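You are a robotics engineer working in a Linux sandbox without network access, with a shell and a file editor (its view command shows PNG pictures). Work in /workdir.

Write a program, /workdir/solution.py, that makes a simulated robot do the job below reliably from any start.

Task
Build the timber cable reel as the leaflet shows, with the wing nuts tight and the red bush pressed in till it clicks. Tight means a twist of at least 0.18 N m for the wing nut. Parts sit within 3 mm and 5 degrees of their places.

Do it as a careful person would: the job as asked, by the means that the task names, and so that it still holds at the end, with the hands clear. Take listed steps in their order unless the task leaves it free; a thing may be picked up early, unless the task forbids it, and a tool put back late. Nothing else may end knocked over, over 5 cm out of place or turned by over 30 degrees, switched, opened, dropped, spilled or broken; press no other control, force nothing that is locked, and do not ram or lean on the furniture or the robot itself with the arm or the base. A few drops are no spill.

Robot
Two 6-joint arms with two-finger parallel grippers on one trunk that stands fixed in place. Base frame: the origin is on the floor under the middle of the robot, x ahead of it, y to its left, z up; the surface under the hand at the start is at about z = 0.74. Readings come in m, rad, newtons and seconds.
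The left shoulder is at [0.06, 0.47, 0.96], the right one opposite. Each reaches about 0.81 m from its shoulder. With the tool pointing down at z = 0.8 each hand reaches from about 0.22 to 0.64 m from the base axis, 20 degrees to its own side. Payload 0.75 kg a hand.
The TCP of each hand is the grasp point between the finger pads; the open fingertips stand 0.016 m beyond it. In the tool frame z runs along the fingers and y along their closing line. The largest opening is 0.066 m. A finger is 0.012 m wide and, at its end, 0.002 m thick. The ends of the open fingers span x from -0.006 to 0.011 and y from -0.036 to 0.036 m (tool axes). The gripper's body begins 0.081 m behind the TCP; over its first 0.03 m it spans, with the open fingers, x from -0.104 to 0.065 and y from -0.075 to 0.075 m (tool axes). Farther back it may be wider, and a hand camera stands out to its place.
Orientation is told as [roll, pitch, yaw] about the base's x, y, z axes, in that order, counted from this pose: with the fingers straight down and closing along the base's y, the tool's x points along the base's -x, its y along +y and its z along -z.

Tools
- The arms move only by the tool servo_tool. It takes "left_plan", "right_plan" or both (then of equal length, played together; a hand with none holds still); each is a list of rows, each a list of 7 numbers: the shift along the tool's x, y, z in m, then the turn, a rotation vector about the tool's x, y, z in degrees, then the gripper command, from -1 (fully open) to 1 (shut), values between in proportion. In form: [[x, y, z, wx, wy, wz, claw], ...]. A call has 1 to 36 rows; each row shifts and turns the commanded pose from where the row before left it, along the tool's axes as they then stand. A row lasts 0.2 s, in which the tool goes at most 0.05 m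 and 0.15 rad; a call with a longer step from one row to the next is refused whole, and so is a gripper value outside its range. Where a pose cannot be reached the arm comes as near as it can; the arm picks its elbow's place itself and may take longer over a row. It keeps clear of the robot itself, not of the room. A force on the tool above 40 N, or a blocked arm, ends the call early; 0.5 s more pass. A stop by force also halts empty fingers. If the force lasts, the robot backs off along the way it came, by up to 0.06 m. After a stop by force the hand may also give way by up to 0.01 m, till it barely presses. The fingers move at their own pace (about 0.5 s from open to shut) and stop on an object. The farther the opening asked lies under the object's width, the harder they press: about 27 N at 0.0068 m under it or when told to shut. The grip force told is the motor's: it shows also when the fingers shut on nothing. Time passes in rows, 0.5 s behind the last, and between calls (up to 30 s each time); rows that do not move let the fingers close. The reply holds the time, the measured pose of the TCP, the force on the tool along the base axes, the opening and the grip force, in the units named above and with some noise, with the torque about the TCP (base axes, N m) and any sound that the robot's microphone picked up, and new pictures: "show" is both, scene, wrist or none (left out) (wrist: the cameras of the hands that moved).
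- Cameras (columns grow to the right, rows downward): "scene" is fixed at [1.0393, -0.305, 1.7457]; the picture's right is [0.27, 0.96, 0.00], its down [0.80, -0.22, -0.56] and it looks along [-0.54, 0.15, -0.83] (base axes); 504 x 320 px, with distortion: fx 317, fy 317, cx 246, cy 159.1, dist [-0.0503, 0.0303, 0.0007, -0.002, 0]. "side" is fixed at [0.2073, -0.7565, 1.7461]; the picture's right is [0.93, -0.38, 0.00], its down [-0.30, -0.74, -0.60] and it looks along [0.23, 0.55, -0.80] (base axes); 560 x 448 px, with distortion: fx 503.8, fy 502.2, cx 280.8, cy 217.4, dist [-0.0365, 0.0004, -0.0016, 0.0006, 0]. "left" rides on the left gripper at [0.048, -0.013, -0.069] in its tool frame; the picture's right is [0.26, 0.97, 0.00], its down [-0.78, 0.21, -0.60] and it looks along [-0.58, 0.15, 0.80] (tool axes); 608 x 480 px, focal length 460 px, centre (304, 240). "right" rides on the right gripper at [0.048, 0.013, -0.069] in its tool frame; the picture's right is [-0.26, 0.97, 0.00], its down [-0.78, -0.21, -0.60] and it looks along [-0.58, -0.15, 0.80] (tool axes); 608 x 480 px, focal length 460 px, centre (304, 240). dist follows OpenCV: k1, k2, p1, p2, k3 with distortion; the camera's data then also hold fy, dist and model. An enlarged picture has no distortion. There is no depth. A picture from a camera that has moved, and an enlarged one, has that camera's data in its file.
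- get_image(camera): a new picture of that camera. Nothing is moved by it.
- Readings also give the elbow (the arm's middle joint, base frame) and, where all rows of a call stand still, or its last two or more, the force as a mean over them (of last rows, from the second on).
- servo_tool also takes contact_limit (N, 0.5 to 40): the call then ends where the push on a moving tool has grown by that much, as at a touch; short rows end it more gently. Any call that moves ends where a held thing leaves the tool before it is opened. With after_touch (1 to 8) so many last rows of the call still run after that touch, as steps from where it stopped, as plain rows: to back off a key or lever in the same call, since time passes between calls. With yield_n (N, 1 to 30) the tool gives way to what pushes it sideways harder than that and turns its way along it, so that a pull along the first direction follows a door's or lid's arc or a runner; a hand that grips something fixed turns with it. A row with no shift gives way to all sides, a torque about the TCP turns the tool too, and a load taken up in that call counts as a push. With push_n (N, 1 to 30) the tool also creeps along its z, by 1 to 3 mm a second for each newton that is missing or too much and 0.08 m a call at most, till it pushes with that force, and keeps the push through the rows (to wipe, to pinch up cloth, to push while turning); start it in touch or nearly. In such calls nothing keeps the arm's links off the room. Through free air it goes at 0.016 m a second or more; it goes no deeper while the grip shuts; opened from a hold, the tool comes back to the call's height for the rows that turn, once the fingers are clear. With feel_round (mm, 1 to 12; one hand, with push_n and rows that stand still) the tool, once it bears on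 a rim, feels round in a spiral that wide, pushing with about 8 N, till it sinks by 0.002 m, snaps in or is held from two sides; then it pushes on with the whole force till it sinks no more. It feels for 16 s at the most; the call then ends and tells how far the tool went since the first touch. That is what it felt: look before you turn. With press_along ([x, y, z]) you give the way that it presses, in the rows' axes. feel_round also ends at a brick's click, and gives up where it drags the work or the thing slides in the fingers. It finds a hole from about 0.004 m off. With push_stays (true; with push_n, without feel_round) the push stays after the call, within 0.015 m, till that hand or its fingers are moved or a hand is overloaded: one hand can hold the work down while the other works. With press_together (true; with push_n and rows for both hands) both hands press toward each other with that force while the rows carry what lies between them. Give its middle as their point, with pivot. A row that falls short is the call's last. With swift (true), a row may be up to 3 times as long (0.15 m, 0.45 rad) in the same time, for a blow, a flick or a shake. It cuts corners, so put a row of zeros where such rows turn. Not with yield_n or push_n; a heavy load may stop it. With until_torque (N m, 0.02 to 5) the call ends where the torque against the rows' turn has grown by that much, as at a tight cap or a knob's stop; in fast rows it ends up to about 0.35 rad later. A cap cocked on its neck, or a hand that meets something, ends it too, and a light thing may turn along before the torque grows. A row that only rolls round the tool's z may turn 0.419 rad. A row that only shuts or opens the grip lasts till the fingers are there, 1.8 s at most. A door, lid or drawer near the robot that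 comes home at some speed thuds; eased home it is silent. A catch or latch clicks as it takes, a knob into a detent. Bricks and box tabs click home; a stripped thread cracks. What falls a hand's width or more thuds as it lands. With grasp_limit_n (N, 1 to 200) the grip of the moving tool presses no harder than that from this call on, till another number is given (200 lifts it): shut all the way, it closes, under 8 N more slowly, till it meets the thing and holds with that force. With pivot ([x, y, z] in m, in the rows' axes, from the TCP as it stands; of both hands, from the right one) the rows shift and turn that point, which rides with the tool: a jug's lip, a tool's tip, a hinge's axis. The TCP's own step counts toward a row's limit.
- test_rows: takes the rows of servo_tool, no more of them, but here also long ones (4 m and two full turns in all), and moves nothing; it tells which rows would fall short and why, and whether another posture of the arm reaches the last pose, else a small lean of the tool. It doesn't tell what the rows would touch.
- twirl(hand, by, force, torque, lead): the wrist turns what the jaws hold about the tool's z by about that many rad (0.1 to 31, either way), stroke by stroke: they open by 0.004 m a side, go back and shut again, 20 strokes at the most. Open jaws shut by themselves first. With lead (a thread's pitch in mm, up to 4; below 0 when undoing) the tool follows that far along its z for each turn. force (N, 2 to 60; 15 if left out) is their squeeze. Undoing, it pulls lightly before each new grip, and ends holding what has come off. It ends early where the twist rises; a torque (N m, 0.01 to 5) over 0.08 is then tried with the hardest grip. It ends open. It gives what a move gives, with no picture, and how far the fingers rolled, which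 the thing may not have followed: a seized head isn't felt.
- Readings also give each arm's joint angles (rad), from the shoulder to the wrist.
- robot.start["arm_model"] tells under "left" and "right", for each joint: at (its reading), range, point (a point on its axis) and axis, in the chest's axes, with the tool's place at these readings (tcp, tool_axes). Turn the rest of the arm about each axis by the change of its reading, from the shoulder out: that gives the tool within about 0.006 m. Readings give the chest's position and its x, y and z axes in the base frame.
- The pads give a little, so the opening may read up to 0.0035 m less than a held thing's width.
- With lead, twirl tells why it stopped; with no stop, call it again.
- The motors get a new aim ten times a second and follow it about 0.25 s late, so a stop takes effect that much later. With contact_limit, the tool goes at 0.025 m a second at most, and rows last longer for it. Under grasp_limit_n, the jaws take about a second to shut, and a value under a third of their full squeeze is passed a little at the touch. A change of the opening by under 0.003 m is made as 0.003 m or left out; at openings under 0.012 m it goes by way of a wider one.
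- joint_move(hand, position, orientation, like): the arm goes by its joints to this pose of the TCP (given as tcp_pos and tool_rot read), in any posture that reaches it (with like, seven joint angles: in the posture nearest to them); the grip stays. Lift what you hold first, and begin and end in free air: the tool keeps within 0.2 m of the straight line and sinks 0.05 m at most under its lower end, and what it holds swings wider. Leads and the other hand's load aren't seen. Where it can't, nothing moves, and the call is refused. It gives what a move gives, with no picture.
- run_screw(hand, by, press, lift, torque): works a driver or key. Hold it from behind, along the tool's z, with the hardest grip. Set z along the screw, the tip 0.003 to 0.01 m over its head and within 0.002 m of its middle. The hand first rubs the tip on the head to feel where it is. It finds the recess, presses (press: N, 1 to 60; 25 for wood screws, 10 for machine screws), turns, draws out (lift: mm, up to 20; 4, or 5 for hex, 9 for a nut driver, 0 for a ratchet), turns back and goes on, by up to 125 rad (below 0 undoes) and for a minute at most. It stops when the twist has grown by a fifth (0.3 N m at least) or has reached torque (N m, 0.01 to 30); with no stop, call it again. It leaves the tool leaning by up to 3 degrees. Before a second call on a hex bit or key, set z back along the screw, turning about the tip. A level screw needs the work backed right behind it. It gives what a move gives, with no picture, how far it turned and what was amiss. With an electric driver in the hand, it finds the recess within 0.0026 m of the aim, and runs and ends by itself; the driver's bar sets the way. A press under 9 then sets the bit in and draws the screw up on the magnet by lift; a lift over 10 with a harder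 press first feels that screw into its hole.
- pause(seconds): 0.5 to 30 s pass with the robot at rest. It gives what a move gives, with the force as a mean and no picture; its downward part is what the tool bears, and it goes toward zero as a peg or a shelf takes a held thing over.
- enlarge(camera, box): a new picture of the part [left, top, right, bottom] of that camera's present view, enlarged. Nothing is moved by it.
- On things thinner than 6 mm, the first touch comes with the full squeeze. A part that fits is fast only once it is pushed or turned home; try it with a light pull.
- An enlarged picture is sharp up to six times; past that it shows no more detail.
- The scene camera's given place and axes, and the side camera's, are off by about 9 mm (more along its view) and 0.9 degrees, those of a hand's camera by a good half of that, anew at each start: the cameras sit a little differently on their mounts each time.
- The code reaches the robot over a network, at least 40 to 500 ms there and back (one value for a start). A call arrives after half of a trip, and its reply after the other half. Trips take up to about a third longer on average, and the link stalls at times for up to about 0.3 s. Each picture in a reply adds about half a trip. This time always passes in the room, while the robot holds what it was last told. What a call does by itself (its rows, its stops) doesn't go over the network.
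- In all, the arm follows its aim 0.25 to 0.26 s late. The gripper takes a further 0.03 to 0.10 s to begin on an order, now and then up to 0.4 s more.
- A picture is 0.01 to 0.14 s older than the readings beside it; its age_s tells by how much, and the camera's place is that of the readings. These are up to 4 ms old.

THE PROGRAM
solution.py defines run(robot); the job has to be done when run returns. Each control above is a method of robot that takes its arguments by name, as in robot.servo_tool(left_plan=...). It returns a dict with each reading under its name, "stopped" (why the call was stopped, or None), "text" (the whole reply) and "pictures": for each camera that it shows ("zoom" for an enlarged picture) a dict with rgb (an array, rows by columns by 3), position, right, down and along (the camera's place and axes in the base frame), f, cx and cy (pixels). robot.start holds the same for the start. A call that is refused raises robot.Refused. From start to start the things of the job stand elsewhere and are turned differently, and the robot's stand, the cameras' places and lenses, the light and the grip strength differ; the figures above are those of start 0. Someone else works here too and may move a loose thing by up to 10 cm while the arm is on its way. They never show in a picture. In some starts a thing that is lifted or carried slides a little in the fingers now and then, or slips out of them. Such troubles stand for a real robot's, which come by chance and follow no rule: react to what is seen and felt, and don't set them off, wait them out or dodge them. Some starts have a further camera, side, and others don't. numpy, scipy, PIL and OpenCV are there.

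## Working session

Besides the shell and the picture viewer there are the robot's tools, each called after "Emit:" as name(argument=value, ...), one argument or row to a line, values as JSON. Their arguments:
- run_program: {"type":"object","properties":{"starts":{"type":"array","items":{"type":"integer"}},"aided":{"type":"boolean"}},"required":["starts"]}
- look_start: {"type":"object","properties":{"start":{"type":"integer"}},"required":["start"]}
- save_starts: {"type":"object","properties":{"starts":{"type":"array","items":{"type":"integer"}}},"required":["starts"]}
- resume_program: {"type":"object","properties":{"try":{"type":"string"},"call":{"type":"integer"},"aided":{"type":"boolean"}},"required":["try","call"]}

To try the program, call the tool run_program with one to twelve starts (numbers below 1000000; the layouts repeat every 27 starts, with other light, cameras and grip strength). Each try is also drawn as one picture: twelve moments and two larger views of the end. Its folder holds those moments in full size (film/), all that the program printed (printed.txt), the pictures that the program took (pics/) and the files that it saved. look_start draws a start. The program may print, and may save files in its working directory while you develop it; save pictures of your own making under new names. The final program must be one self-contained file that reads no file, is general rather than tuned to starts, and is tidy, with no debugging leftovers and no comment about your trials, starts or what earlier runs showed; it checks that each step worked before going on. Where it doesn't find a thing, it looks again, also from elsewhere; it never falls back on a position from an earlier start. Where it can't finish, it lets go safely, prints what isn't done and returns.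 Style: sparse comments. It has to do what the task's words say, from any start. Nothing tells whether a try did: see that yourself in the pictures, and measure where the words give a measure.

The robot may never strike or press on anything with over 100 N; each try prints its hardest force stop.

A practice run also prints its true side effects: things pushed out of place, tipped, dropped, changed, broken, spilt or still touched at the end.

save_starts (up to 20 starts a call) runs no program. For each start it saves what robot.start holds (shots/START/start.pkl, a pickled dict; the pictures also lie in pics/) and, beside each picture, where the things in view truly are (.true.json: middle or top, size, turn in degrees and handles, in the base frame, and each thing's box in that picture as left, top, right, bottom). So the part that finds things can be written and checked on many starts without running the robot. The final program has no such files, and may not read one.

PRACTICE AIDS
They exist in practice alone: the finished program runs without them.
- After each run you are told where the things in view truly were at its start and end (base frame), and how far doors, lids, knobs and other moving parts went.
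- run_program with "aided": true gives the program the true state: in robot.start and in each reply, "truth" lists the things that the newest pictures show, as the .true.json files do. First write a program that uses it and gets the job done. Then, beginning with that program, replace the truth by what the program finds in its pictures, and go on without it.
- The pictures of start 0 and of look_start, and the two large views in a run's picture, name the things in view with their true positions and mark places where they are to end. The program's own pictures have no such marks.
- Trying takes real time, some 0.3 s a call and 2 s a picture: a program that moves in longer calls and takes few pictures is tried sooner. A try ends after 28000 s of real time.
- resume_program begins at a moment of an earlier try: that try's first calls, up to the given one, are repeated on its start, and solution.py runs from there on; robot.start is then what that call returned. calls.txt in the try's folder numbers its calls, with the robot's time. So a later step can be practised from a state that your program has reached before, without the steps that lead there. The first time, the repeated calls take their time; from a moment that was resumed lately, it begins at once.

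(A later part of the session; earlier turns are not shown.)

```bash
cd /workdir; cat src/c_vision.py src/d_parts.py
```

```text
# ---------------------------------------------------------------- seeing

class Shape:
    """A part as edge samples, round sides and convex solids, in its own frame."""

    def __init__(self, step):
        self.step, self.points, self.along = step, np.zeros((0, 3)), np.zeros((0, 3))
        self.facing, self.rounds, self.solids, self.hulls = np.zeros((0, 3)), [], [], []

    def add(self, points, along, facing=None):
        """With facing (outward, upward), the samples show only from that side."""
        self.points, self.along = np.vstack([self.points, points]), np.vstack([self.along, along])
        self.facing = np.vstack([self.facing, facing[0] * np.cross(along, Z) + facing[1] * Z if facing else 0 * along])
        return self

    def line(self, a, b, step=None, facing=None):
        a, b = np.array(a, float), np.array(b, float)
        n = int(norm(b - a) / (step or self.step)) + 1
        return self.add(a + (b - a) * ((np.arange(n) + 0.5) / n)[:, None], np.tile(unit(b - a), (n, 1)), facing)

    def loop(self, corners, step=None, facing=None):
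        for a, b in zip(corners, np.roll(corners, -1, 0)):
            self.line(a, b, step, facing)
        return self

    def ring(self, r, z, centre=(0, 0, 0), step=None, facing=None):
        points = polygon(r, z, max(10, int(2 * np.pi * r / (step or self.step))))
        return self.add(points + centre, unit(np.cross(Z, points)), facing)

    def solid(self, corners):
        planes = np.unique(np.round(ConvexHull(corners).equations, 7), axis=0)
        middle = np.mean(corners, axis=0)
        self.solids.append((planes, middle, np.linalg.norm(corners - middle, axis=1).max()))
        return self.bulk(corners)

    def bulk(self, corners):
        """A convex piece that is in the hand's way but hides no edges."""
        self.hulls.append(np.asarray(corners))
        return self

    def drum(self, r, low, high, centre=(0, 0, 0), sides=True):
        if sides:
            self.rounds.append((r, low, high, np.array(centre, float)))
        return self.solid(cylinder(r, low, high) + centre)

    def edges(self, eye):
        """The samples that the part itself does not hide from eye."""
        front = ((eye - self.points) * self.facing).sum(1) >= 0
        points, along = [self.points[front]], [self.along[front]]
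        for r, low, high, centre in self.rounds:
            span = norm((eye - centre)[:2])
            if span > 1.2 * r:
                n = int((high - low) / self.step) + 2
                heights = np.outer(low + (high - low) * (np.arange(n) + 0.5) / n, Z)
                for side in (-1, 1):
                    points.append(centre + r * heading(bearing(eye - centre) + side * np.arccos(r / span)) + heights)
                    along.append(np.tile(Z, (n, 1)))
        points, along = np.vstack(points), np.vstack(along)
        seen = ~self.hides(eye, points, -0.15 * MM)
        return points[seen], along[seen]

    def hides(self, eye, points, margin):
        hidden, rays = np.zeros(len(points), bool), points - eye
        directions = unit(rays)
        for planes, middle, radius in self.solids:
            near = np.flatnonzero((directions @ (middle - eye)) ** 2 > norm(middle - eye) ** 2 - (radius + 0.003) ** 2)
            if len(near):
                slope = rays[near] @ planes[:, :3].T + 1e-12
                t = (margin - planes[:, 3] - planes[:, :3] @ eye) / slope
                enter, leave = np.where(slope < 0, t, 0).max(1), np.where(slope > 0, t, 1).min(1)
                hidden[near] |= enter < np.minimum(leave, 1)
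        return hidden


def polygon(r, z, n, phase=0.0):
    a = phase + np.arange(n) * 2 * np.pi / n
    return np.stack([r * np.cos(a), r * np.sin(a), np.full(n, z)], 1)


def cylinder(r, low, high):
    return np.vstack([polygon(r, z, 24 if r < 0.05 else 48) for z in (low, high)])


def box(xs, ys, zs):
    return np.array([(x, y, z) for x in xs for y in ys for z in zs]) * MM


def sample(image, uv):
    flat_uv = np.asarray(uv, np.float32).reshape(-1, 2)
    n = len(flat_uv)
    grid = np.vstack([flat_uv, np.zeros((1024 - n % 1024, 2), np.float32)]).reshape(-1, 1024, 2)
    values = cv2.remap(image, grid, None, cv2.INTER_LINEAR, borderMode=cv2.BORDER_REPLICATE)
    return values.reshape((-1,) + image.shape[2:])[:n].reshape(np.shape(uv)[:-1] + image.shape[2:])


def blur(image, sigma):
    return cv2.GaussianBlur(image.astype(np.float32), (0, 0), sigma)


class View:
    """A picture with the pose of its camera."""

    def __init__(self, picture, arm=None):
        self.rgb, self.f, self.arm, self.wide = picture['rgb'], picture['f'], arm, False
        self.centre = np.array([picture['cx'], picture['cy']]) - 0.5
        self.size = np.array(self.rgb.shape[1::-1])
        self.open, self.grains, self.hues = self.inside(), {}, {}
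        if arm is None:
            self.camera = camera_pose(picture)
            K = np.array([[self.f, 0, self.centre[0]], [0, self.f, self.centre[1]], [0, 0, 1]])
            lens = K.copy()
            lens[1, 1] = picture.get('fy', self.f)
            self.rgb = cv2.undistort(self.rgb, lens, np.array(picture.get('dist', np.zeros(5))), None, K)
        else:
            self.q, self.load, self.width = arm.q, arm.load, arm.width
            self.refresh()

    def inside(self):
        return np.pad(np.ones(self.size[::-1] - 6, np.float32), 3)

    def soft(self):
        return blur(np.sqrt(self.rgb.astype(np.float32)), 0.7)

    def shed(self):
        """Frees the memory of what can be worked out again."""
        vars(self).pop('soft', None)
        self.grains, self.hues = {}, {}

    def refresh(self):
        """Places the camera by the arm's newest calibration, and masks the fingers."""
        self.tool = self.arm.true(self.q, self.load)
        self.camera = self.tool @ self.arm.mount()
        mask = np.zeros(self.rgb.shape[:2], np.uint8)
        for corners in fingers(FINGER_SHADE, self.width):
            cv2.fillConvexPoly(mask, cv2.convexHull(self.project(put(self.tool, corners)).astype(np.int32)), 1)
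        self.open = self.inside() * (1 - cv2.dilate(mask, np.ones((self.arm.doubt,) * 2, np.uint8)))

    @property
    def eye(self):
        return at(self.camera)

    def project(self, points):
        p = (points - self.eye) @ self.camera[:3, :3]
        return p[..., :2] / np.maximum(p[..., 2:], 0.004) * self.f + self.centre

    def ray(self, uv):
        d = (np.asarray(uv, float) - self.centre) / self.f
        return np.concatenate([d, np.ones(d.shape[:-1] + (1,))], -1) @ self.camera[:3, :3].T

    def on_level(self, uv, z):
        d = self.ray(uv)
        return self.eye + d * ((z - self.eye[2]) / np.minimum(d[..., 2:], -1e-3))

    def shows(self, points, others=()):
        points = np.asarray(points, float)
        seen = sample(self.open, np.clip(self.project(points), -5, 2000)) > 0.5
        for shape, T in others:
            seen &= ~shape.hides(put(inv(T), self.eye), put(inv(T), points.reshape(-1, 3)), 0.7 * MM).reshape(seen.shape)
        return seen

    def edges(self, shape, T, others=()):
        """The part's edge samples that this picture should show."""
        points, along = shape.edges(put(inv(T), self.eye))
        seen = self.shows(put(T, points), others)
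        return points[seen], along[seen]

    def across(self, points, along):
        uv = self.project(points)
        t = unit(self.project(points + along * 1e-4) - uv)
        return uv, np.stack([t[..., 1], -t[..., 0]], -1)

    def search(self, uv, normals, reach):
        """Offset and strength of the best edge along each normal."""
        step = 0.5 if reach < 8 else 1.0
        offsets = np.arange(-reach - 2 * step, reach + 2.01 * step, step)
        spots = uv[:, None] + offsets[:, None] * normals[:, None]
        side = 1.2 * np.stack([-normals[:, 1], normals[:, 0]], 1)[:, None]
        profile = sample(self.soft, np.stack([spots - side, spots, spots + side])).mean(0)
        g = np.linalg.norm(profile[:, 2:] - profile[:, :-2], axis=2) / (2 * step)
        offsets = offsets[2:-2]
        peaks = (g[:, 1:-1] >= g[:, 2:]) & (g[:, 1:-1] > g[:, :-2])
        score = peaks * np.minimum(g[:, 1:-1], 1.2) * np.exp(-0.5 * (offsets / (0.8 * reach)) ** 2)
        best, rows = score.argmax(1), np.arange(len(uv))
        a, b, c = g[rows, best], g[rows, best + 1], g[rows, best + 2]
        fine = np.clip(0.5 * (a - c) / np.minimum(a - 2 * b + c, -1e-6), -1, 1)
        return offsets[best] + fine * step, b * (score.max(1) > 0)

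    def grain(self, sigma):
        """Edge directions with their angle doubled, strong and faint edges weighing nearly alike."""
        if sigma not in self.grains:
            soft = blur(self.soft, 0.7)
            gx, gy = (cv2.Sobel(soft, cv2.CV_32F, *d, scale=0.125) for d in ((1, 0), (0, 1)))
            field = np.stack([(gx * gx - gy * gy).sum(2), 2 * (gx * gy).sum(2)], -1)
            field *= (self.open / (np.linalg.norm(field, axis=2) + 0.025))[..., None]
            self.grains[sigma] = blur(field, sigma) * max(1.0, sigma / 1.5) ** 0.5
        return self.grains[sigma]

    def scan(self, shape, T, shifts, sigma, others, most):
        """Summed agreement of the part's edges with the picture at each shift, and their number."""
        points, along = shape.edges(put(inv(T), self.eye))
        points, along = put(T, points), along @ T[:3, :3].T
        keep = np.ones(len(points), bool)
        for other, U in others:
            keep &= ~other.hides(put(inv(U), self.eye), put(inv(U), points), 0.0)
        stride = keep.sum() // most + 1
        points, along = points[keep][::stride], along[keep][::stride]
        if not len(points):
            return np.zeros(len(shifts)), np.zeros(len(shifts))
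        n = self.across(points, along)[1]
        wanted = np.stack([n[:, 0] ** 2 - n[:, 1] ** 2, 2 * n[:, 0] * n[:, 1]], 1)
        uv = np.clip(self.project(points + shifts[:, None]), -5, 2000)
        seen = sample(self.open, uv)
        return ((sample(self.grain(sigma), uv) * wanted).sum(2) * seen).sum(1), seen.sum(1) + 0.15 * len(points)

    def hue(self, name):
        """Where the picture has the colour of wood or of brightly lit wood, or is red or blue."""
        if not self.hues:
            r, g, b = np.moveaxis(blur(self.rgb, 1.0), 2, 0)
            total = r + g + b + 30
            self.hues = {'wood': ((r - b) / total > np.where(r > 215, 0.085, 0.12)) & (g > 0.56 * r) & (g > 1.15 * b),
                         'pale': (r > 160) & (r > 1.15 * b) & (g > 1.14 * b),
                         'red': ((r - g) / total > 0.24) & (g - b < 0.25 * (r - g)),
                         'blue': ((b - r) / total > 0.17) & ((b - g) / total > 0.11)}
        return self.hues[name] * self.open


class Fit:
    """A part's pose found from its edges: T, how many samples were in view and the share that agree."""

    def __init__(self, views, shape, T, spread, reaches=(6, 3, 2), others=(), axes=None, prior=None, pivot=(0, 0, 0),
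                 blunt=1):
        prior = T if prior is None else prior
        about = np.block([[np.eye(3), -skew(prior[:3, :3] @ pivot)], [np.zeros((3, 3)), np.eye(3)]])
        weigh = np.diag(1 / np.array(spread)) @ np.kron(np.eye(2), np.eye(3) if axes is None else axes.T)
        middle, weighed = pose(pivot), weigh @ about
        self.seen, self.share = 0, 0.0
        for reach in reaches:
            pairs = []
            for view in views:
                points, along = view.edges(shape, T, others)
                if len(points):
                    uv, normals = view.across(put(T, points), along @ T[:3, :3].T)
                    offset, strength = view.search(uv, normals, reach)
                    trust = strength ** 4 / (strength ** 4 + 0.2 ** 4)
                    pairs.append((view, points, uv + offset[:, None] * normals, normals, trust))
            if not pairs:
                break
            trust = np.concatenate([pair[4] for pair in pairs])
            for scale in (reach / 2, reach / 4, max(reach / 6, 0.45)):
                J, miss = (np.concatenate(part) for part in zip(*[self.linearise(T, *pair[:4]) for pair in pairs]))
                weights = trust / (1 + (miss / scale) ** 2) ** 2 / max(scale, 0.7 * blunt) ** 2
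                pull = J.T @ (weights * miss) + weighed.T @ weigh @ gap(prior @ middle, T @ middle)
                T = nudge(T, np.linalg.solve(J.T @ (J * weights[:, None]) + weighed.T @ weighed, pull))
            self.seen = len(miss)
            self.share = float(np.mean(trust * (np.abs(miss) < 1.0)))
        self.T = T

    @staticmethod
    def linearise(T, view, points, found, normals):
        points = put(T, points)
        p = (points - view.eye) @ view.camera[:3, :3]
        xy = p[:, :2] / p[:, 2:]
        g = np.c_[normals, -(normals * xy).sum(1)] * (view.f / p[:, 2:]) @ view.camera[:3, :3].T
        return np.c_[g, np.cross(points - at(T), g)], ((found - xy * view.f - view.centre) * normals).sum(1)


def ranged(T, prior, point, eye, spread, axes=np.eye(3)):
    """T slid along the line of sight toward the prior, since size tells the range only roughly."""
    sight, off = unit(put(T, point) - eye), put(T, point) - put(prior, point)
    a, b = sight @ axes / spread, off @ axes / spread
    return moved(T, sight * np.clip(-(a @ b) / (a @ a + (2.2 * MM) ** -2), -4 * MM, 4 * MM))


def square(reach, step):
    side = np.arange(-round(reach / step), round(reach / step) + 1) * step
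    return np.stack(np.broadcast_arrays(side[:, None], side, 0.0), -1).reshape(-1, 3)


def best_pose(views, shape, poses, shifts, sigma, others=(), most=150):
    """The score and pose, of all poses under all shifts, whose edges agree best with the pictures."""
    best = -1.0, poses[0]
    for T in poses:
        total, count = np.sum([view.scan(shape, T, shifts, sigma, others, most) for view in views], axis=0)
        score = total / np.maximum(count, 1)
        if score.max() > best[0]:
            best = float(score.max()), moved(T, shifts[score.argmax()])
    return best


# ---------------------------------------------------------------- the hand

HALF_TIP = 4.8 * MM
KNUCKLE = np.array([(-32, 0, -45), (-32, 11, -45), (21, 3, -45), (21, 28, -45)]) * MM
FINGER = np.vstack([box((-0.85, 8.7), (0, 1.65), (15.7,)), KNUCKLE])
FINGER_SHADE = np.vstack([FINGER, KNUCKLE - Z * 17 * MM])


def fingers(points, width):
    return [(points + Y * width / 2) * (1, side, 1) for side in (-1, 1)]


def skin(corners, step):
    """Points on the faces of a convex body."""
    found = []
    for a, b, c in corners[ConvexHull(corners).simplices]:
        n = int(max(norm(b - a), norm(c - a), norm(c - b)) / step * 1.5) + 1
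        found += [a + (b - a) * i / n + (c - a) * j / n for i in range(n + 1) for j in range(n + 1 - i)]
    found = np.vstack([corners, found])
    return found[np.union1d(np.arange(len(corners)), np.unique(np.round(found / step), axis=0, return_index=True)[1])]


def finger_edges():
    """The outline of the open fingers' ends, as their own camera sees it."""
    shape = Shape(2 * MM)
    ends = np.array([(9, 1.65, 15.7), (15.15, 14.4, -14.3), (-1, 0, 15.7), (-11.15, 2.67, -14.3), (9, 0, 15.7)]) * MM
    for points in fingers(ends, OPENING):
        shape.line(points[0], points[1]).line(points[2], points[3]).line(points[2], points[4], 1 * MM)
    return shape, np.vstack(fingers(ends[[2, 4]], OPENING))


FINGER_EDGES, FINGER_TIPS = finger_edges()
FINGER_SKIN = skin(FINGER, 4 * MM)
PALM_SKIN = np.vstack([skin(piece, 12 * MM) for piece in (
    box((-27, 17), (-75, 75), (-75, -105)), box((38, 64), (-36, 36), (-68, -100)),
    box((-112, -30), (-30, 30), (-96, -145)), cylinder(42 * MM, -0.24, -0.1))])
KNUCKLE_SKIN = skin(box((-28, 21), (0, 24), (-45, -75)), 10 * MM)


class Grasp:
    """The tool's pose on a part, with the pads on contact and the fingertips bite beyond it.

    In a sure hold the opening reads no more than give under the width."""

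    def __init__(self, contact, closing, pointing, width, bite, room=6 * MM, cost=0.0, aside=0.0, give=4.7 * MM):
        R = np.stack([np.cross(closing, pointing), closing, pointing], 1)
        self.T = pose(contact - R @ (PAD + aside, 0, TIP - bite), R)
        self.contact, self.width, self.cost, self.give = np.asarray(contact, float), width, cost, give
        self.opening = min(width + 2 * room, OPENING)
        self.tilt = float(np.arccos(np.clip(-pointing[2], -1, 1)))


def low_grasp(contact, closing, down, tilt, width, depth, **more):
    """A leaning grasp whose lowest fingertip corner is that deep under the contact."""
    s, c, off = abs(np.sin(tilt)), np.cos(tilt), HALF_TIP * max(1 - abs(tilt) / 0.7, 0)
    return Grasp(contact, closing, rot(closing * tilt) @ down, width, depth * c - off * s,
                 aside=np.sign(tilt) * (off * c + depth * s - HALF_TIP), **more)


def fan(closings, tilts):
    """Closing and pointing directions, leaning from straight down about the closing line."""
    return [(n, rot(n * tilt * DEG) @ -Z, tilt * DEG) for n in closings for tilt in tilts]


AROUND = [heading(a) for a in np.arange(0, 360, 30) * DEG]


# ---------------------------------------------------------------- the parts (origins at their feet)

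PLY, FLOOR, ROD_TOP = 16 * MM, 7 * MM, 126 * MM
DECK = 114 * MM
RIM_RADIUS = 120.25 * MM
THREAD, PITCH, SPIGOT = 6.7 * MM, 1.25 * MM, 7.5 * MM
RODS = polygon(56 * MM, 0, 4, np.pi / 4)


class Rest:
    """A way to lie on a flat top, with the outline seen from above at that level."""

    def __init__(self, T, level, outlines, span=0, step=15, play=None, rocks=((0, 0, 0),), leans=()):
        self.T, self.level, self.yaws = T, level, np.arange(0, span or 1, step) * DEG
        self.releases = [(0, T)] + [(0.3, lean) for lean in leans]
        self.play, self.rocks = np.array(play or ((-12, -6, 0, 6, 12) if span else (0,))) * DEG, np.array(rocks) * DEG
        self.extent = float(np.linalg.norm(outlines[0][:, :2], axis=1).max())
        self.outline = Shape(max(1.2 * MM, self.extent / 30))
        for corners in outlines:
            self.outline.loop(corners * (1, 1, 0))


class Kind:
    """A sort of part. Tumbles are the lean and the spin, in degrees, within which all its looks occur."""

    def __init__(self, name, count, shape, colour, weight, rests, grasps, tumbles, close_up=None):
        self.name, self.count, self.shape, self.colour, self.weight = name, count, shape, colour, weight
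        self.rests, self.grasps, self.tumbles, self.close_up = rests, grasps, np.array(tumbles) * DEG, close_up or shape
        self.is_round = not tumbles[1]
        corners = np.vstack(shape.hulls)
        self.middle = (corners.min(0) + corners.max(0)) / 2
        self.radius = float(np.linalg.norm(corners - self.middle, axis=1).max())
        self.skin = np.vstack([skin(hull, max(8 * MM, self.radius / 6)) for hull in shape.hulls])

    def lowest(self, T):
        return float(put(T, self.skin)[:, 2].min())

    def attitudes(self):
        step = min(12 * MM / self.radius, 0.33) / (1 + self.is_round)
        return [rot(heading(way) * lean) @ rot(Z * spin) for lean in np.arange(0, self.tumbles[0] + step / 2, step)
                for way in np.linspace(0, 2 * np.pi, int(2 * np.pi * np.sin(lean) / step) + 2)[1:]
                for spin in np.arange(0, self.tumbles[1] or step, step)]


def annulus(outer, inner):
    return [polygon(outer, 0, 24), polygon(inner, 0, 16)[::-1]]


def oblong(length, width):
    return [np.array([(1, 1, 0), (-1, 1, 0), (-1, -1, 0), (1, -1, 0)]) * (length, width, 0) / 2]


def octagon(apothem, z):
    return polygon(apothem / np.cos(np.pi / 8), z, 8)


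def rod_end(shape, rod, low, top):
    return shape.ring(2.8 * MM, top, rod, 1.2 * MM).drum(3.9 * MM, low, top - 3 * MM, rod).bulk(
        cylinder(4 * MM, low, top) + rod)


def lower_flange():
    shape = Shape(7 * MM).ring(RIM_RADIUS, PLY, step=4 * MM).ring(83.3 * MM, PLY).loop(octagon(61.9 * MM, PLY))
    shape.ring(81.4 * MM, 13.8 * MM, facing=(-1, 0.7)).ring(81.4 * MM, FLOOR, facing=(-1, -0.15))
    shape.loop(octagon(63.8 * MM, 13.8 * MM), facing=(1, 0.7)).loop(octagon(63.8 * MM, FLOOR), facing=(1, -0.15))
    shape.ring(14.5 * MM, PLY, step=4 * MM).ring(10.4 * MM, FLOOR, step=4 * MM, facing=(-1, 0))
    for rod in RODS:
        rod_end(shape, rod, 99 * MM, ROD_TOP).drum(3.9 * MM, PLY, 99 * MM, rod, sides=False)
    return shape.bulk(cylinder(RIM_RADIUS, 0, PLY))


def upper_flange():
    shape = Shape(3 * MM).ring(RIM_RADIUS, PLY, step=5 * MM).ring(RIM_RADIUS, 0.3 * MM, step=8 * MM, facing=(1, -0.1))
    shape.ring(20 * MM, 31.6 * MM).ring(13.25 * MM, 31.6 * MM).ring(20 * MM, PLY, facing=(1, -0.1))
    arrow = np.array([(-24, 99.8), (8, 99.8), (8, 105), (26, 97), (8, 89), (8, 94.2), (-24, 94.2)])
    for k, rod in enumerate(RODS):
        shape.ring(4.6 * MM, PLY, rod, 1.5 * MM)
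        shape.loop(put(flat(0, 0, PLY, k * np.pi / 2), np.c_[arrow, np.zeros(7)] * MM), 6 * MM)
    shape.drum(20 * MM, PLY, 31.6 * MM).drum(RIM_RADIUS, 0, PLY, sides=False)
    grasps = [Grasp(Z * 25 * MM, n, a, 40 * MM, 6.5 * MM - 5 * MM * abs(tilt), 9 * MM)
              for n, a, tilt in fan(AROUND, (0, -15, 15, 30))]
    rest = Rest(np.eye(4), PLY, [polygon(RIM_RADIUS, 0, 48)], play=range(-45, 45, 3))
    return Kind('upper flange', 1, shape, 'wood', 3.5, [rest], grasps, (20, 90))


def tube():
    length = 114 * MM
    shape = Shape(5 * MM).drum(12.9 * MM, 0, length).ring(12.9 * MM, 0.7 * MM, step=3 * MM, facing=(1, -0.1))
    for z, up in ((length, 1), (0, -1)):
        shape.ring(12.2 * MM, z, step=2 * MM, facing=(0, up)).ring(10.4 * MM, z, step=2 * MM, facing=(0, up))
    rests = [Rest(np.eye(4), length, [polygon(10 * MM, 0, 24)[::-1]]),
             Rest(pose((-length / 2, 0, 13 * MM), rot(Y * np.pi / 2)), 13 * MM, oblong(length, 24 * MM), 180, 5)]
    grasps = [Grasp(Z * (length - 12 * MM), n, a, 26 * MM, 8 * MM, 8 * MM)
              for n, a, _ in fan(AROUND, (0, -15, 15, -30, 30, -45, 45, -60, 60, -75, 75))]
    return Kind('tube', 1, shape, 'steel', 1.0, rests, grasps, (90, 0))


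def stave_profile(inset, z):
    a = np.linspace(-1, 1, 9) * np.arcsin((30.4 * MM - 1.2 * inset) / (81.5 * MM - inset))
    back = [heading(b) * (81.5 * MM - inset) - X * 73.05 * MM for b in a]
    face = [np.array([inset - 8.45 * MM, side * (26.05 * MM - 0.67 * inset), 0]) for side in (1, -1)]
    return np.array(back + face) + Z * z


def stave():
    """Its x points out of the reel, through the rounded back."""
    top, shoulder, foot = stave_profile(0.65 * MM, 0.1), stave_profile(0, 98.4 * MM), stave_profile(0, 1.2 * MM)
    shape = Shape(4 * MM).loop(top, 2.5 * MM, (-1, -0.45)).loop(shoulder, 2.5 * MM, (1, 0.45))
    close_up = Shape(2 * MM).loop(top, 1.5 * MM).loop(shoulder, 1.2 * MM, (1, 0.45))
    for version in (shape, close_up):
        version.loop(foot, facing=(1, 0)).solid(np.vstack([top, shoulder, stave_profile(0, 0)]))
        for k in (0, 8, 9, 10):
            version.line(foot[k], shoulder[k])
    rests = [Rest(np.eye(4), 99 * MM, [shoulder], 360, 10)]
    for side, level, width in ((-1, 10.5 * MM, 60 * MM), (1, 16 * MM, 52 * MM)):
        T = pose((-side * 0.05, 0, 8.1 * MM), rot(Y * side * np.pi / 2))
        rests.append(Rest(T, level, oblong(0.1, width), 180, 5))
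    # Leaning forward, the hand's camera sees the stave's foot.
    grasps = [Grasp(Z * 89 * MM, n, a, 16.2 * MM, 7 * MM, cost=1.2 * (tilt <= 0))
              for n, a, tilt in fan((X, -X), range(-75, 76, 15))]
    grasps += [Grasp((2 * MM, 0, 80 * MM), n, a, 59.7 * MM, 3 * MM, cost=1.5)
               for n, a, tilt in fan((Y, -Y), range(-90, 91, 15)) if abs(tilt) > 0.7]
    return Kind('stave', 8, shape, 'wood', 0.4, rests, grasps, (90, 360), close_up)


def washer():
    shape = Shape(1.5 * MM).ring(11.7 * MM, 4 * MM).ring(5.15 * MM, 4 * MM).drum(12 * MM, 0, 4 * MM, sides=False)
    shape.ring(12 * MM, 0.3 * MM, step=3 * MM, facing=(1, -0.1))
    grasps = [low_grasp(Z * 2 * MM, n, -Z, tilt, 24 * MM, 2 * MM, give=2.9 * MM)
              for n, _, tilt in fan(AROUND, (0, -15, 15, -30, 30, 40))]
    return Kind('washer', 4, shape, 'steel', 0.1, [Rest(np.eye(4), 4 * MM, annulus(11.7 * MM, 5.15 * MM))], grasps, (70, 0))


def wing_nut():
    """Its x runs along the wings."""
    wing = np.array([(7.7, 2.7), (14, 7), (17, 14), (16, 20), (12.4, 21), (5.8, 10)]) * MM
    shape = Shape(1.6 * MM).ring(7.9 * MM, 0.5 * MM).ring(7.9 * MM, 9.5 * MM).drum(7.9 * MM, 0, 10 * MM)
    shape.ring(5.1 * MM, 10 * MM, facing=(0, 1)).ring(5.1 * MM, 0, facing=(0, -1))
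    for side in (-1, 1):
        faces = [np.c_[side * wing[:, 0], np.full(6, y), wing[:, 1]] for y in (-1.75 * MM, 1.75 * MM)]
        shape.solid(np.vstack(faces))
        for face in faces:
            for a, b in zip(face, face[1:]):
                shape.line(a, b)
    half = np.c_[np.vstack([(7.9 * MM, 0), wing]) - (0, 10.5 * MM), np.zeros(7)]
    lying = pose((0, -10.5 * MM, 8 * MM), rot(-X * np.pi / 2))
    # Let go on the edge of its barrel, it falls upright.
    leans = [pose(Z * 3.2 * MM, rot(X * side * 24 * DEG)) for side in (-1, 1)]
    rests = [Rest(np.eye(4), 10 * MM, annulus(7.7 * MM, 5.1 * MM), 180, play=range(-90, 90, 6), leans=leans),
             Rest(lying, 10 * MM, [np.vstack([half, half[::-1] * (-1, 1, 1)])], 360, 15,
                  rocks=[Z * roll for roll in range(-20, 21, 10)] + [X * -30])]
    grasps = [Grasp(Z * 14.5 * MM, n, a, 34 * MM, bite * MM, 5 * MM, cost + 0.7 * (0.7 < abs(tilt) < 1.2), give=2 * MM)
              for bite, cost in ((4.5, 0), (1.5, 1)) for n, a, tilt in fan((X, -X), range(-135, 136, 15))]
    # A lying nut that is hard to get at is taken by the barrel's ends, or slantwise.
    holds = [((0, -4.5, 5), Z, 10, 3.5, 1.5)]
    for hand in (-1, 1):
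        holds += [((4 * hand, 0, 10), unit(Z + 1.11 * hand * X), 31, 4, 1.8), ((0, -4, 5), unit(Z + 1.5 * hand * X), 17.5, 2.5, 3)]
    grasps += [low_grasp(np.array(contact) * MM, side * n, Y, tilt * DEG, width * MM, depth * MM, room=5 * MM, cost=cost)
               for contact, n, width, depth, cost in holds for side in (-1, 1)
               for tilt in (-47, -43, -30, -15, 0, 15, 30, 43, 47)]
    grasps += [Grasp(Z * 6 * MM, n, -Z, 16 * MM, 4 * MM, aside=-2 * MM) for n in (Y, -Y)]
    return Kind('wing nut', 4, shape, 'steel', 0.1, rests, grasps, (130, 180))


def bush():
    top = 14.5 * MM
    shape = Shape(2.5 * MM).ring(19.2 * MM, top).ring(10 * MM, top, facing=(0, 1)).drum(19.2 * MM, 7.5 * MM, top)
    shape.ring(19.2 * MM, 7.5 * MM, facing=(1, -0.1)).drum(12.8 * MM, 0, 7.5 * MM, sides=False)
    grasps = [Grasp(Z * 11.5 * MM, n, a, 38.4 * MM, 3 * MM, 7 * MM) for n, a, _ in fan(AROUND, (0, -15, 15, -30, 30, 45))]
    return Kind('bush', 1, shape, 'red', 0.1, [Rest(np.eye(4), top, annulus(19.2 * MM, 10 * MM))], grasps, (100, 0))


RIM = Shape(5 * MM).ring(RIM_RADIUS, PLY)
OUTLINE = Shape(5 * MM).ring(RIM_RADIUS, PLY, facing=(-1, 0)).ring(RIM_RADIUS, 0.5 * MM, facing=(1, 0))
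LOWER = lower_flange()
KINDS = TUBE, STAVE, UPPER, WASHER, NUT, BUSH = tube(), stave(), upper_flange(), washer(), wing_nut(), bush()
SMALL = WASHER, NUT, BUSH
BY_BARREL = NUT.grasps[-2:]
ON_COLLAR = [Grasp(Z * 14.5 * MM, n, -Z, 27 * MM, 0, 0) for n in AROUND]
BY_WINGS = Grasp(Z * 14.5 * MM, X, -Z, 34 * MM, 6.5 * MM, 5 * MM, aside=-PAD)
```

```bash
cd /workdir; cat src/e_calib.py src/f_site.py
```

```text
# ---------------------------------------------------------------- calibration

ERROR_SPREAD = np.r_[np.full(6, 0.035), 3.5 * MM, 3.5 * MM, 9 * MM, np.full(3, 0.008), 0.002, 0.004, 0.006, 0.006]
LOOSE = [0.05, 0.05, 0.02, 0.06, 0.06, 0.1]


def in_wood(view):
    """The view with only the wood showing."""
    plain = copy.copy(view)
    plain.soft, plain.grains = np.repeat(3 * blur(view.hue('wood'), 1.5)[..., None], 3, 2), {}
    return plain


def rough_lower(view, T, reach):
    """The lower flange from a guess within reach, by a camera whose pose is not trusted."""
    plain = in_wood(view)
    T = best_pose([plain], OUTLINE, [T], square(reach, 5 * MM), 5)[1]
    T = Fit([plain], OUTLINE, T, [0.05, 0.05, 0.015, 0.04, 0.04, 0.01], (20, 10, 5)).T
    T = Fit([view], RIM, T, LOOSE, (5, 3, 2)).T
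    turns = [best_pose([view], LOWER, [T @ flat(0, 0, 0, a)], np.zeros((1, 3)), 3) for a in np.arange(-45, 45, 2) * DEG]
    U = max(turns, key=first)[1]
    starts = [(U @ flat(0, 0, 0, a), reaches) for a in (0, -0.04, 0.04) for reaches in ((3, 2, 2), (10, 6, 4, 2.5, 2))]
    return max((Fit([view], LOWER, U, LOOSE, reaches) for U, reaches in starts), key=lambda fit: fit.share)


class Calibration:
    """Works out the errors of both arms' readings from their sightings of the lower flange."""

    def __init__(self, arms, flange):
        self.arms, self.flange, self.sightings, self.tips = arms, flange, {}, {}

    def add(self, view, T):
        if not self.sightings:
            self.flange = flat(T[0, 3], T[1, 3], BENCH, yaw_of(T))
        self.sightings[view] = inv(view.camera) @ T

    def add_fingers(self, views):
        """Notes in which directions the camera has its own open fingertips."""
        view, arm = copy.copy(views[0]), views[0].arm
        view.soft, view.grains = np.median([view.soft for view in views[:9]], axis=0), {}
        view.camera, view.open, axes = arm.lens, view.inside(), arm.lens[:3, :3]
        ranges = [pose(axes[:, 2] * d * MM) for d in range(-30, 31, 3)]
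        T = best_pose([view], FINGER_EDGES, ranges, square(13 * MM, 0.7 * MM) @ axes.T, 3)[1]
        fit = Fit([view], FINGER_EDGES, T, ERROR_SPREAD[6:12], (8, 5, 3, 2), axes=axes, prior=np.eye(4), pivot=view.eye)
        log('  fingers', round(fit.share, 2), fit.seen, at(inv(arm.lens) @ inv(fit.T) @ arm.lens) * 1e3)
        if fit.share > 0.7:
            self.tips[arm] = unit(put(inv(arm.lens) @ fit.T, FINGER_TIPS))

    def misses(self, arms):
        out = []
        for view, seen in self.sightings.items():
            if view.arm in arms:
                T = view.arm.true(view.q, view.load) @ view.arm.mount() @ seen
                d = gap(T @ flat(0, 0, PLY), self.flange @ flat(0, 0, PLY))
                d[5] = wrap(d[5], np.pi / 4)
                out.append(d / np.array([0.4 * MM, 0.4 * MM, 0.5 * MM, 0.004, 0.004, 0.005]))
        return np.array(out)

    def solve(self):
        """Only both arms together tell how each is turned about its base."""
        arms = [arm for arm in self.arms if any(view.arm is arm for view in self.sightings)]

        def residuals(p):
            for k, arm in enumerate(arms):
                arm.error = p[3 + 16 * k:19 + 16 * k].copy()
            self.flange = flat(p[0], p[1], BENCH, p[2])
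            tips = [(unit(put(inv(arm.mount()), FINGER_TIPS)) - self.tips[arm]).ravel() / 0.002 for arm in self.tips]
            return np.concatenate(tips + [arm.error / ERROR_SPREAD for arm in arms] + [self.misses(arms).ravel()])

        start = np.concatenate([self.flange[:2, 3], [yaw_of(self.flange)]] + [arm.error for arm in arms])
        scale = np.concatenate([np.full(3, 0.01)] + [ERROR_SPREAD] * len(arms))
        if arms:
            residuals(least_squares(residuals, start, x_scale=scale, loss='soft_l1', f_scale=3, ftol=1e-4, max_nfev=20).x)

    def revise(self, views):
        """Fits the flange anew in each picture, beginning where all of them together put it."""
        for view in views:
            view.refresh()
        trials = [[Fit([view], LOWER, self.flange @ flat(0, 0, 0, turn), LOOSE, (5, 3, 2, 2)) for view in views]
                  for turn in (0, np.pi / 4)]
        turned = int(np.argmax([sum(fit.share for fit in fits) for fits in trials]))
        self.flange = self.flange @ flat(0, 0, 0, turned * np.pi / 4)
        for view, fit in zip(views, trials[turned]):
            self.sightings.pop(view, None)
            view.shed()
            if fit.share > 0.68 and fit.seen > 150:
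                self.sightings[view] = inv(view.camera) @ fit.T

    def stations(self, arm, room, count, seed):
        """Postures to see the flange from that together tell most about the arm's errors."""
        rng, found, target = np.random.default_rng(seed), [], at(self.flange) + Z * 0.03
        for _ in range(4000):
            R = rot(np.r_[rng.normal(size=2) * 0.45, 0]) @ downward(rng.uniform(-np.pi, np.pi))
            T = arm.viewpoint(target, R, rng.uniform(0.27, 0.42), 130)
            steep = unit(at(T @ arm.lens) - target)[2] > 0.68 and R[2, 2] < -0.6
            q = arm.solve(T, 0.08) if steep and T[2, 3] > 0.97 and 0.24 < T[0, 3] < 0.56 else None
            if len(found) == 70:
                break
            if q is not None and room.cost(T, OPENING) == 0:
                _, axes, points = arm.chain(q)
                found.append((q, np.vstack([np.cross(axes, target - points).T / MM, axes.T / 0.008])))
        known, chosen = np.diag(np.r_[np.full(6, 0.035), 0.03, 0.03, 1e-4, 1e-3, 1e-3, 0.1] ** -2.0), []
        for _ in range(min(count, len(found))):
            gains = [np.c_[J, np.diag([1 / MM] * 3 + [125] * 3)] for _, J in found]
            best = int(np.argmax([np.linalg.slogdet(known + J.T @ J)[1] for J in gains]))
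            known += gains[best].T @ gains[best]
            chosen.append(found.pop(best)[0])
        chosen.sort(key=lambda q: q[5], reverse=bool(arm.q[5] > 0))
        return chosen


# ---------------------------------------------------------------- finding parts

WORK_LOW, WORK_HIGH = np.array([0.14, -0.84]), np.array([0.9, 0.76])


class Part:
    """A loose part and where it was seen."""

    def __init__(self, kind, T, rest, score=1.0):
        self.kind, self.T, self.rest, self.score = kind, T, rest, score
        self.failed, self.hops, self.begun = [], 0, None

    @property
    def middle(self):
        return put(self.T, self.kind.middle)

    @property
    def support(self):
        return (self.T @ inv(self.rest.T))[2, 3]

    def rests(self):
        """The ways in which it may be set down."""
        return {self.kind.rests[0], self.rest} if self.rest in self.kind.rests else self.kind.rests

    def end_over_end(self):
        """The same lying tube or stave, with its other end taken for its top."""
        flip = pose(self.kind.middle * (0, 0, 2), rot(X * np.pi))
        rest = self.rest
        if rest not in self.kind.rests:
            rest = copy.copy(rest)
            rest.T = rest.T @ flip
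        return Part(self.kind, self.T @ flip, rest, self.score)

    def variants(self):
        """Its pose, turned and rocked as far as an outline seen from above leaves open."""
        middle = pose(self.kind.middle)
        rocked = [self.T @ middle @ pose(R=rot(rock)) for rock in self.rest.rocks]
        return [nudge(T, np.r_[np.zeros(5), yaw]) @ inv(middle) for T in rocked for yaw in self.rest.play]

    def seated(self, seen, support):
        """The resting pose on that support which is nearest to a seen pose."""
        R = seen[:3, :3] @ self.rest.T[:3, :3].T
        T = flat(0, 0, support, np.arctan2(R[1, 0] - R[0, 1], R[0, 0] + R[1, 1])) @ self.rest.T
        return moved(T, (put(seen, self.kind.middle) - put(T, self.kind.middle)) * (1, 1, 0))


def from_above(view, image, low, cell, size, z):
    """The image laid on the level z, with rows along x and columns along y."""
    R, t = view.camera[:3, :3].T, np.r_[low, z] - view.eye
    K = np.array([[view.f, 0, view.centre[0]], [0, view.f, view.centre[1]], [0, 0, 1]])
    H = K @ R @ np.stack([Y * cell, X * cell, t], 1)
    rows, columns = np.ogrid[:size[0], :size[1]]
    ahead = H[2, 0] * columns + H[2, 1] * rows + H[2, 2] > 0.02
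    laid = cv2.warpPerspective(image, H, (int(size[1]), int(size[0])), flags=cv2.INTER_LINEAR | cv2.WARP_INVERSE_MAP)
    return laid * (ahead[..., None] if laid.ndim == 3 else ahead)


def outline_matches(view, kind, rest, support, window=None, count=6):
    """Poses at which a top of this outline is brighter than what lies round it."""
    cell, z = np.clip(rest.extent / 16, 1 * MM, 3 * MM), support + rest.level
    reach = 1.25 * (view.eye[2] - z)
    border = view.on_level(np.array([(0, 0), (1, 0), (0, 1), (1, 1)]) * view.size, z)[:, :2]
    low = np.max([WORK_LOW, view.eye[:2] - reach, border.min(0) - kind.radius] + ([window[0]] if window else []), 0)
    high = np.min([WORK_HIGH, view.eye[:2] + reach, border.max(0) + kind.radius] + ([window[1]] if window else []), 0)
    size = ((high - low) / cell).astype(int)
    if size.min() < 20:
        return []
    bright = np.log((view.rgb.min(2) if kind.colour == 'steel' else view.rgb.max(2)).astype(np.float32) + 12)
    laid = blur(from_above(view, blur(bright, max(0.5, 0.4 * cell * view.f / reach)), low, cell, size, z), 0.7)
    slope = np.stack([cv2.Sobel(laid, cv2.CV_32F, *d, scale=0.125) for d in ((0, 1), (1, 0))], -1)
    shown = cv2.erode(from_above(view, view.open, low, cell, size, z).astype(np.float32), np.ones((3, 3)))
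    slope = blur(slope * (shown / (np.linalg.norm(slope, axis=2) + 0.03))[..., None], 0.9)
    half = int(rest.extent / cell) + 2
    scores = []
    for yaw in rest.yaws:
        R = rot(Z * yaw)
        kernel = np.zeros((2 * half + 1, 2 * half + 1, 2), np.float32)
        spots = np.round((rest.outline.points @ R.T)[:, :2] / cell).astype(int) + half
        np.add.at(kernel, tuple(spots.T), (np.cross(Z, rest.outline.along) @ R.T)[:, :2] / len(spots))
        scores.append(sum(cv2.filter2D(slope[..., k], -1, kernel[..., k], borderType=cv2.BORDER_CONSTANT) for k in (0, 1)))
    best = np.max(scores, axis=0)
    peaks = np.argwhere((best > 0.33) & (best == cv2.dilate(best, np.ones((half + 1,) * 2))))
    peaks = sorted(map(tuple, peaks), key=lambda peak: -best[peak])[:count]
    return [(flat(*(low + np.array(peak) * cell), support, rest.yaws[np.argmax([s[peak] for s in scores])]) @ rest.T,
             float(best[peak])) for peak in peaks]


def wooden_discs(view):
    """Middles of the flanges without a blue hub, for a camera whose pose is only roughly known."""
    cell = 8 * MM
    size = ((WORK_HIGH - WORK_LOW) / cell).astype(int)
    wood, blue, shown = (from_above(view, blur(mask, 1.5), WORK_LOW, cell, size, BENCH + PLY).astype(np.float32)
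                         for mask in (view.hue('wood'), view.hue('blue'), view.open))
    radii = np.hypot(*np.ogrid[-20:21, -20:21]) * cell

    def share(mask, zone):
        kernel = (zone / zone.sum()).astype(np.float32)
        return cv2.filter2D(mask, -1, kernel) / np.maximum(cv2.filter2D(shown, -1, kernel), 0.6)

    score = share(wood, radii < 0.112) - share(wood, (radii > 0.13) & (radii < 0.16)) - 10 * share(blue, radii < 0.06)
    peaks = np.argwhere((score > 0.55) & (score == cv2.dilate(score, np.ones((25, 25)))))
    return [(score[tuple(peak)], flat(*(WORK_LOW + peak * cell), BENCH)) for peak in peaks]


def has_colour(view, kind, rest, T):
    """Whether the top of the part, at that pose, has the colour that it should."""
    top = rest.outline.points + np.cross(Z, rest.outline.along) * min(rest.extent / 9, 3 * MM) + Z * rest.level
    points = put(T @ inv(rest.T), top)
    uv = view.project(points[view.shows(points)])
    if len(uv) < 0.5 * len(points):
        return False
    if kind is UPPER:
        hub = view.project(put(T, polygon(16.5 * MM, 31 * MM, 20)))
        return sample(view.hue('blue'), hub).mean() > 0.3
    wood, pale, red, blue = (sample(view.hue(name), uv) for name in ('wood', 'pale', 'red', 'blue'))
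    return {'wood': np.maximum(wood, pale).mean() > 0.6, 'red': red.mean() > 0.6,
            'steel': (wood + red + blue).mean() < 0.5}[kind.colour]


def find_parts(views, kind, rests, supports, window=None, others=()):
    """The parts of that kind in the pictures, the surest first."""
    found = []
    for view in views:
        for rest, support in itertools.product(rests, supports):
            for T, match in outline_matches(view, kind, rest, support, window, kind.count + 2):
                if has_colour(view, kind, rest, T):
                    T = best_pose([view], kind.shape, Part(kind, T, rest).variants(), square(2 * MM, 1 * MM), 2, others)[1]
                    fit = Fit([view], kind.shape, T, [4 * MM, 4 * MM, 3 * MM, 0.015, 0.015, 0.1], (5, 3, 2), others)
                    part = Part(kind, fit.T, rest, match * fit.share)
                    part.T = part.seated(fit.T, support)
                    found += [part] * (part.score > 0.3 and fit.seen > 20)
        view.shed()
    parts, apart = [], min(kind.radius, 16 * MM) * 1.1
    for part in sorted(found, key=lambda part: -part.score):
        twin = next((other for other in parts if norm((other.middle - part.middle)[:2]) < apart), None)
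        if twin is None:
            parts.append(part)
        elif twin.rest is part.rest and norm(twin.middle - part.middle) < 6 * MM:
            twin.score += 0.15 * part.score
    return sorted(parts, key=lambda part: -part.score)


def unexplained(view, kind, others):
    """The view without the edges of known things, and without those far from the kind's colour."""
    wanted = {'wood': np.maximum(view.hue('wood'), view.hue('pale')), 'red': view.hue('red'),
              'steel': view.rgb.min(2) * (1 - view.hue('wood')) > np.median(view.rgb.min(2))}[kind.colour]
    mask = cv2.dilate(wanted.astype(np.uint8), np.ones((7, 7), np.uint8))
    for shape, T in others:
        points, along = view.edges(shape, T, [thing for thing in others if thing[1] is not T])
        for ends in view.project(put(T, points[:, None] + along[:, None] * [[-0.5], [0.5]] * shape.step)):
            cv2.line(mask, *map(tuple, np.round(ends).astype(int).tolist()), 0, 5)
    plain = copy.copy(view)
    plain.grains = {5: 1.8 * blur(view.grain(0.5) * mask[..., None], 5)}
    return plain


def find_tumbled(views, kind, place, reach, others):
    """The parts of that kind that lie or lean in any way over that place, the surest first."""
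    starts = [pose(place - R @ kind.middle, R) for R in kind.attitudes()]
    starts = [moved(T, Z * (place[2] - kind.lowest(T))) for T in starts]
    spread, shifts, fits = [0.01, 0.01, 0.01, 0.2, 0.2, 0.2], square(reach, 3 * MM), []
    for view in views:
        plain = unexplained(view, kind, others)
        trials = sorted((best_pose([plain], kind.shape, [T], shifts, 5, most=60) for T in starts), key=first)
        for _, T in trials[-25:]:
            T = Fit([view], kind.shape, T, spread, (14, 9, 5, 3), others, pivot=kind.middle).T
            for depth in (0, -10 * MM, 10 * MM):
                U = moved(T, unit(put(T, kind.middle) - view.eye) * depth)
                fit = Fit(views, kind.shape, U, spread, (12, 7, 4, 2), others, pivot=kind.middle)
                fits += [fit] * (fit.share > 0.7 and fit.seen > 30 * len(views) and kind.lowest(fit.T) > BENCH - 5 * MM)
        if any(fit.share > 0.8 for fit in fits):
            break
    return [as_it_lies(kind, fit) for fit in sorted(fits, key=lambda fit: -fit.share)]


def as_it_lies(kind, fit):
    if lean_of(fit.T) < 0.07:
        part = Part(kind, fit.T, kind.rests[0], fit.share)
        part.T = part.seated(fit.T, max(fit.T[2, 3], BENCH))
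        return part
    foot = np.r_[put(fit.T, kind.middle)[:2], kind.lowest(fit.T)]
    return Part(kind, fit.T, Rest(moved(fit.T, -foot), 0, [polygon(kind.radius, 0, 8)], play=(-6, 0, 6)), fit.share)


# ---------------------------------------------------------------- the bench and what stands on it

CELL = 2 * MM
TRUNK_EDGE = np.array([0.189, 0.854])
GRID = np.round((WORK_HIGH - WORK_LOW) / CELL).astype(int)
CELLS = np.stack(np.meshgrid(*(WORK_LOW[k] + np.arange(GRID[k]) * CELL for k in (0, 1)), indexing='ij'), -1)
RACK_FLOOR, RACK_TOP, BOARD_TOP = 6 * MM, 18 * MM, 8 * MM
RACK = Shape(1).bulk(box((-93, 93), (-111, 111), (0, 6))).bulk(box((-79, 79), (-96, 96), (0, 18)))
BOARD = Shape(1).bulk(box((-24, 81), (-111, 111), (0, 8)))
for across in (-0.09, -0.03, 0.03, 0.09):
    BOARD.bulk(cylinder(7 * MM, 0, 15.5 * MM) + Y * across).bulk(cylinder(3 * MM, 0, 14.5 * MM) + (0.06, across, 0))


def cell_of(points):
    index = np.minimum(np.maximum((np.asarray(points)[..., :2] - WORK_LOW) / CELL + 0.5, 0), GRID - 1).astype(int)
    return index[..., 0], index[..., 1]


def grown(image, radius):
    n = 2 * int(round(radius / CELL)) + 1
    return cv2.dilate(image, cv2.getStructuringElement(cv2.MORPH_ELLIPSE, (n, n)))


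def depth_in(mask):
    return cv2.distanceTransform(mask.astype(np.uint8), cv2.DIST_L2, 5) * CELL


def largest(mask):
    count, labels, stats, _ = cv2.connectedComponentsWithStats(mask.astype(np.uint8))
    return labels == 1 + np.argmax(stats[1:, 4]) if count > 1 else mask


def distance_to(point):
    return np.linalg.norm(CELLS - point[:2], axis=2)


def paint(things):
    """The height over the bench of (shape, pose) pairs."""
    heights = np.zeros(GRID, np.float32)
    hulls = [put(T, hull) for shape, T in things for hull in shape.hulls]
    for hull in sorted(hulls, key=lambda hull: hull[:, 2].max()):
        outline = np.round((hull[:, 1::-1] - WORK_LOW[::-1]) / CELL * 16).astype(np.int32)
        cv2.fillConvexPoly(heights, cv2.convexHull(outline), float(hull[:, 2].max() - BENCH), shift=4)
    return heights


class Bench:
    """Where the bench top was seen, and how high the leaflet stands."""

    def __init__(self):
        self.plain, self.tints = np.zeros(GRID), {}

    def laid(self, view):
        colours = from_above(view, blur(view.rgb, 1.5), WORK_LOW, CELL, GRID, BENCH)
        near = distance_to(view.eye) < 1.3 * (view.eye[2] - BENCH)
        r, g, b = np.moveaxis(np.log(blur(colours, 1.0) + 4), 2, 0)
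        return np.stack([g - r, g - b], -1), g, near & (from_above(view, view.open, WORK_LOW, CELL, GRID, BENCH) > 0.99)

    def learn_tint(self, views, flange):
        """The bench's colour for one camera, from round the lower flange."""
        ring = np.abs(distance_to(at(flange)) - 0.145) < 0.012
        samples = np.vstack([tint[ring & shown] for tint, _, shown in map(self.laid, views)])
        counts = [(np.abs(samples - tint).max(1) < 0.03).sum() for tint in samples[::50]]
        self.tints[views[0].arm] = samples[::50][np.argmax(counts)]

    def add(self, view):
        tint, light, shown = self.laid(view)
        off = np.abs(tint - self.tints[view.arm]).max(2)
        if (shown & (off < 0.05)).sum() > 1500:
            light = light - np.median(light[shown & (off < 0.05)])
            self.plain += shown & (off < 0.06) & (light > -0.55) & (light < 0.35)

    def top(self, footprints):
        """The cells that are bench, given those on which known things stand."""
        known = (self.plain > 0) | (grown(footprints.astype(np.uint8), 10 * MM) > 0)
        return largest(depth_in(depth_in(~known) < 6 * MM) > 10 * MM)

    @staticmethod
    def leaflet(top):
        """The leaflet leans back from the front of the large notch that it hides in the bench top."""
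        flanked = (np.cumsum(top, axis=1) > 0) & (np.cumsum(top[:, ::-1], axis=1) > 0)[:, ::-1]
        core = largest(depth_in(~top & flanked & (CELLS[..., 0] > 0.4)) > 30 * MM).astype(np.uint8)
        if core.any():
            cv2.fillConvexPoly(core, cv2.convexHull(cv2.findNonZero(core)), 1)
        notch = (grown(core, 28 * MM) > 0) | (grown(core, 46 * MM) > 0) & ~top
        return np.minimum(np.cumsum(np.cumsum(notch, axis=0) > 0, axis=0) * CELL * 3.5, 0.34).astype(np.float32) * (notch | ~top)


class Room:
    """The room that a hand has above a map of heights."""

    def __init__(self, heights):
        self.layers = {margin: grown(heights, margin * MM) + BENCH for margin in (2, 6, 10, 20)}

    def over(self, points, margin):
        return float((points[:, 2] - self.layers[margin][cell_of(points)]).min())

    def cost(self, T, opening):
        """How tight it is for the hand at T; infinite where it would touch."""
        tips, body = hand_at(T, opening)
        if self.over(tips, 2) < -0.4 * MM or self.over(body, 6) < 3 * MM:
            return np.inf
        return (0.8 * (self.over(tips, 6) < -0.4 * MM) + 0.2 * (self.over(tips, 10) < -0.4 * MM)
                + 0.6 * (self.over(body, 10) < 8 * MM) + 0.2 * (self.over(body, 20) < 14 * MM))


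def meets_trunk(T, opening, margin=0.0):
    return T[0, 3] < 0.46 and (np.vstack(hand_at(T, opening))[:, ::2] < TRUNK_EDGE + margin).all(1).any()


def hand_at(T, opening):
    return (put(T, np.vstack(fingers(FINGER_SKIN, opening))),
            put(T, np.vstack([PALM_SKIN] + fingers(KNUCKLE_SKIN, opening))))
```

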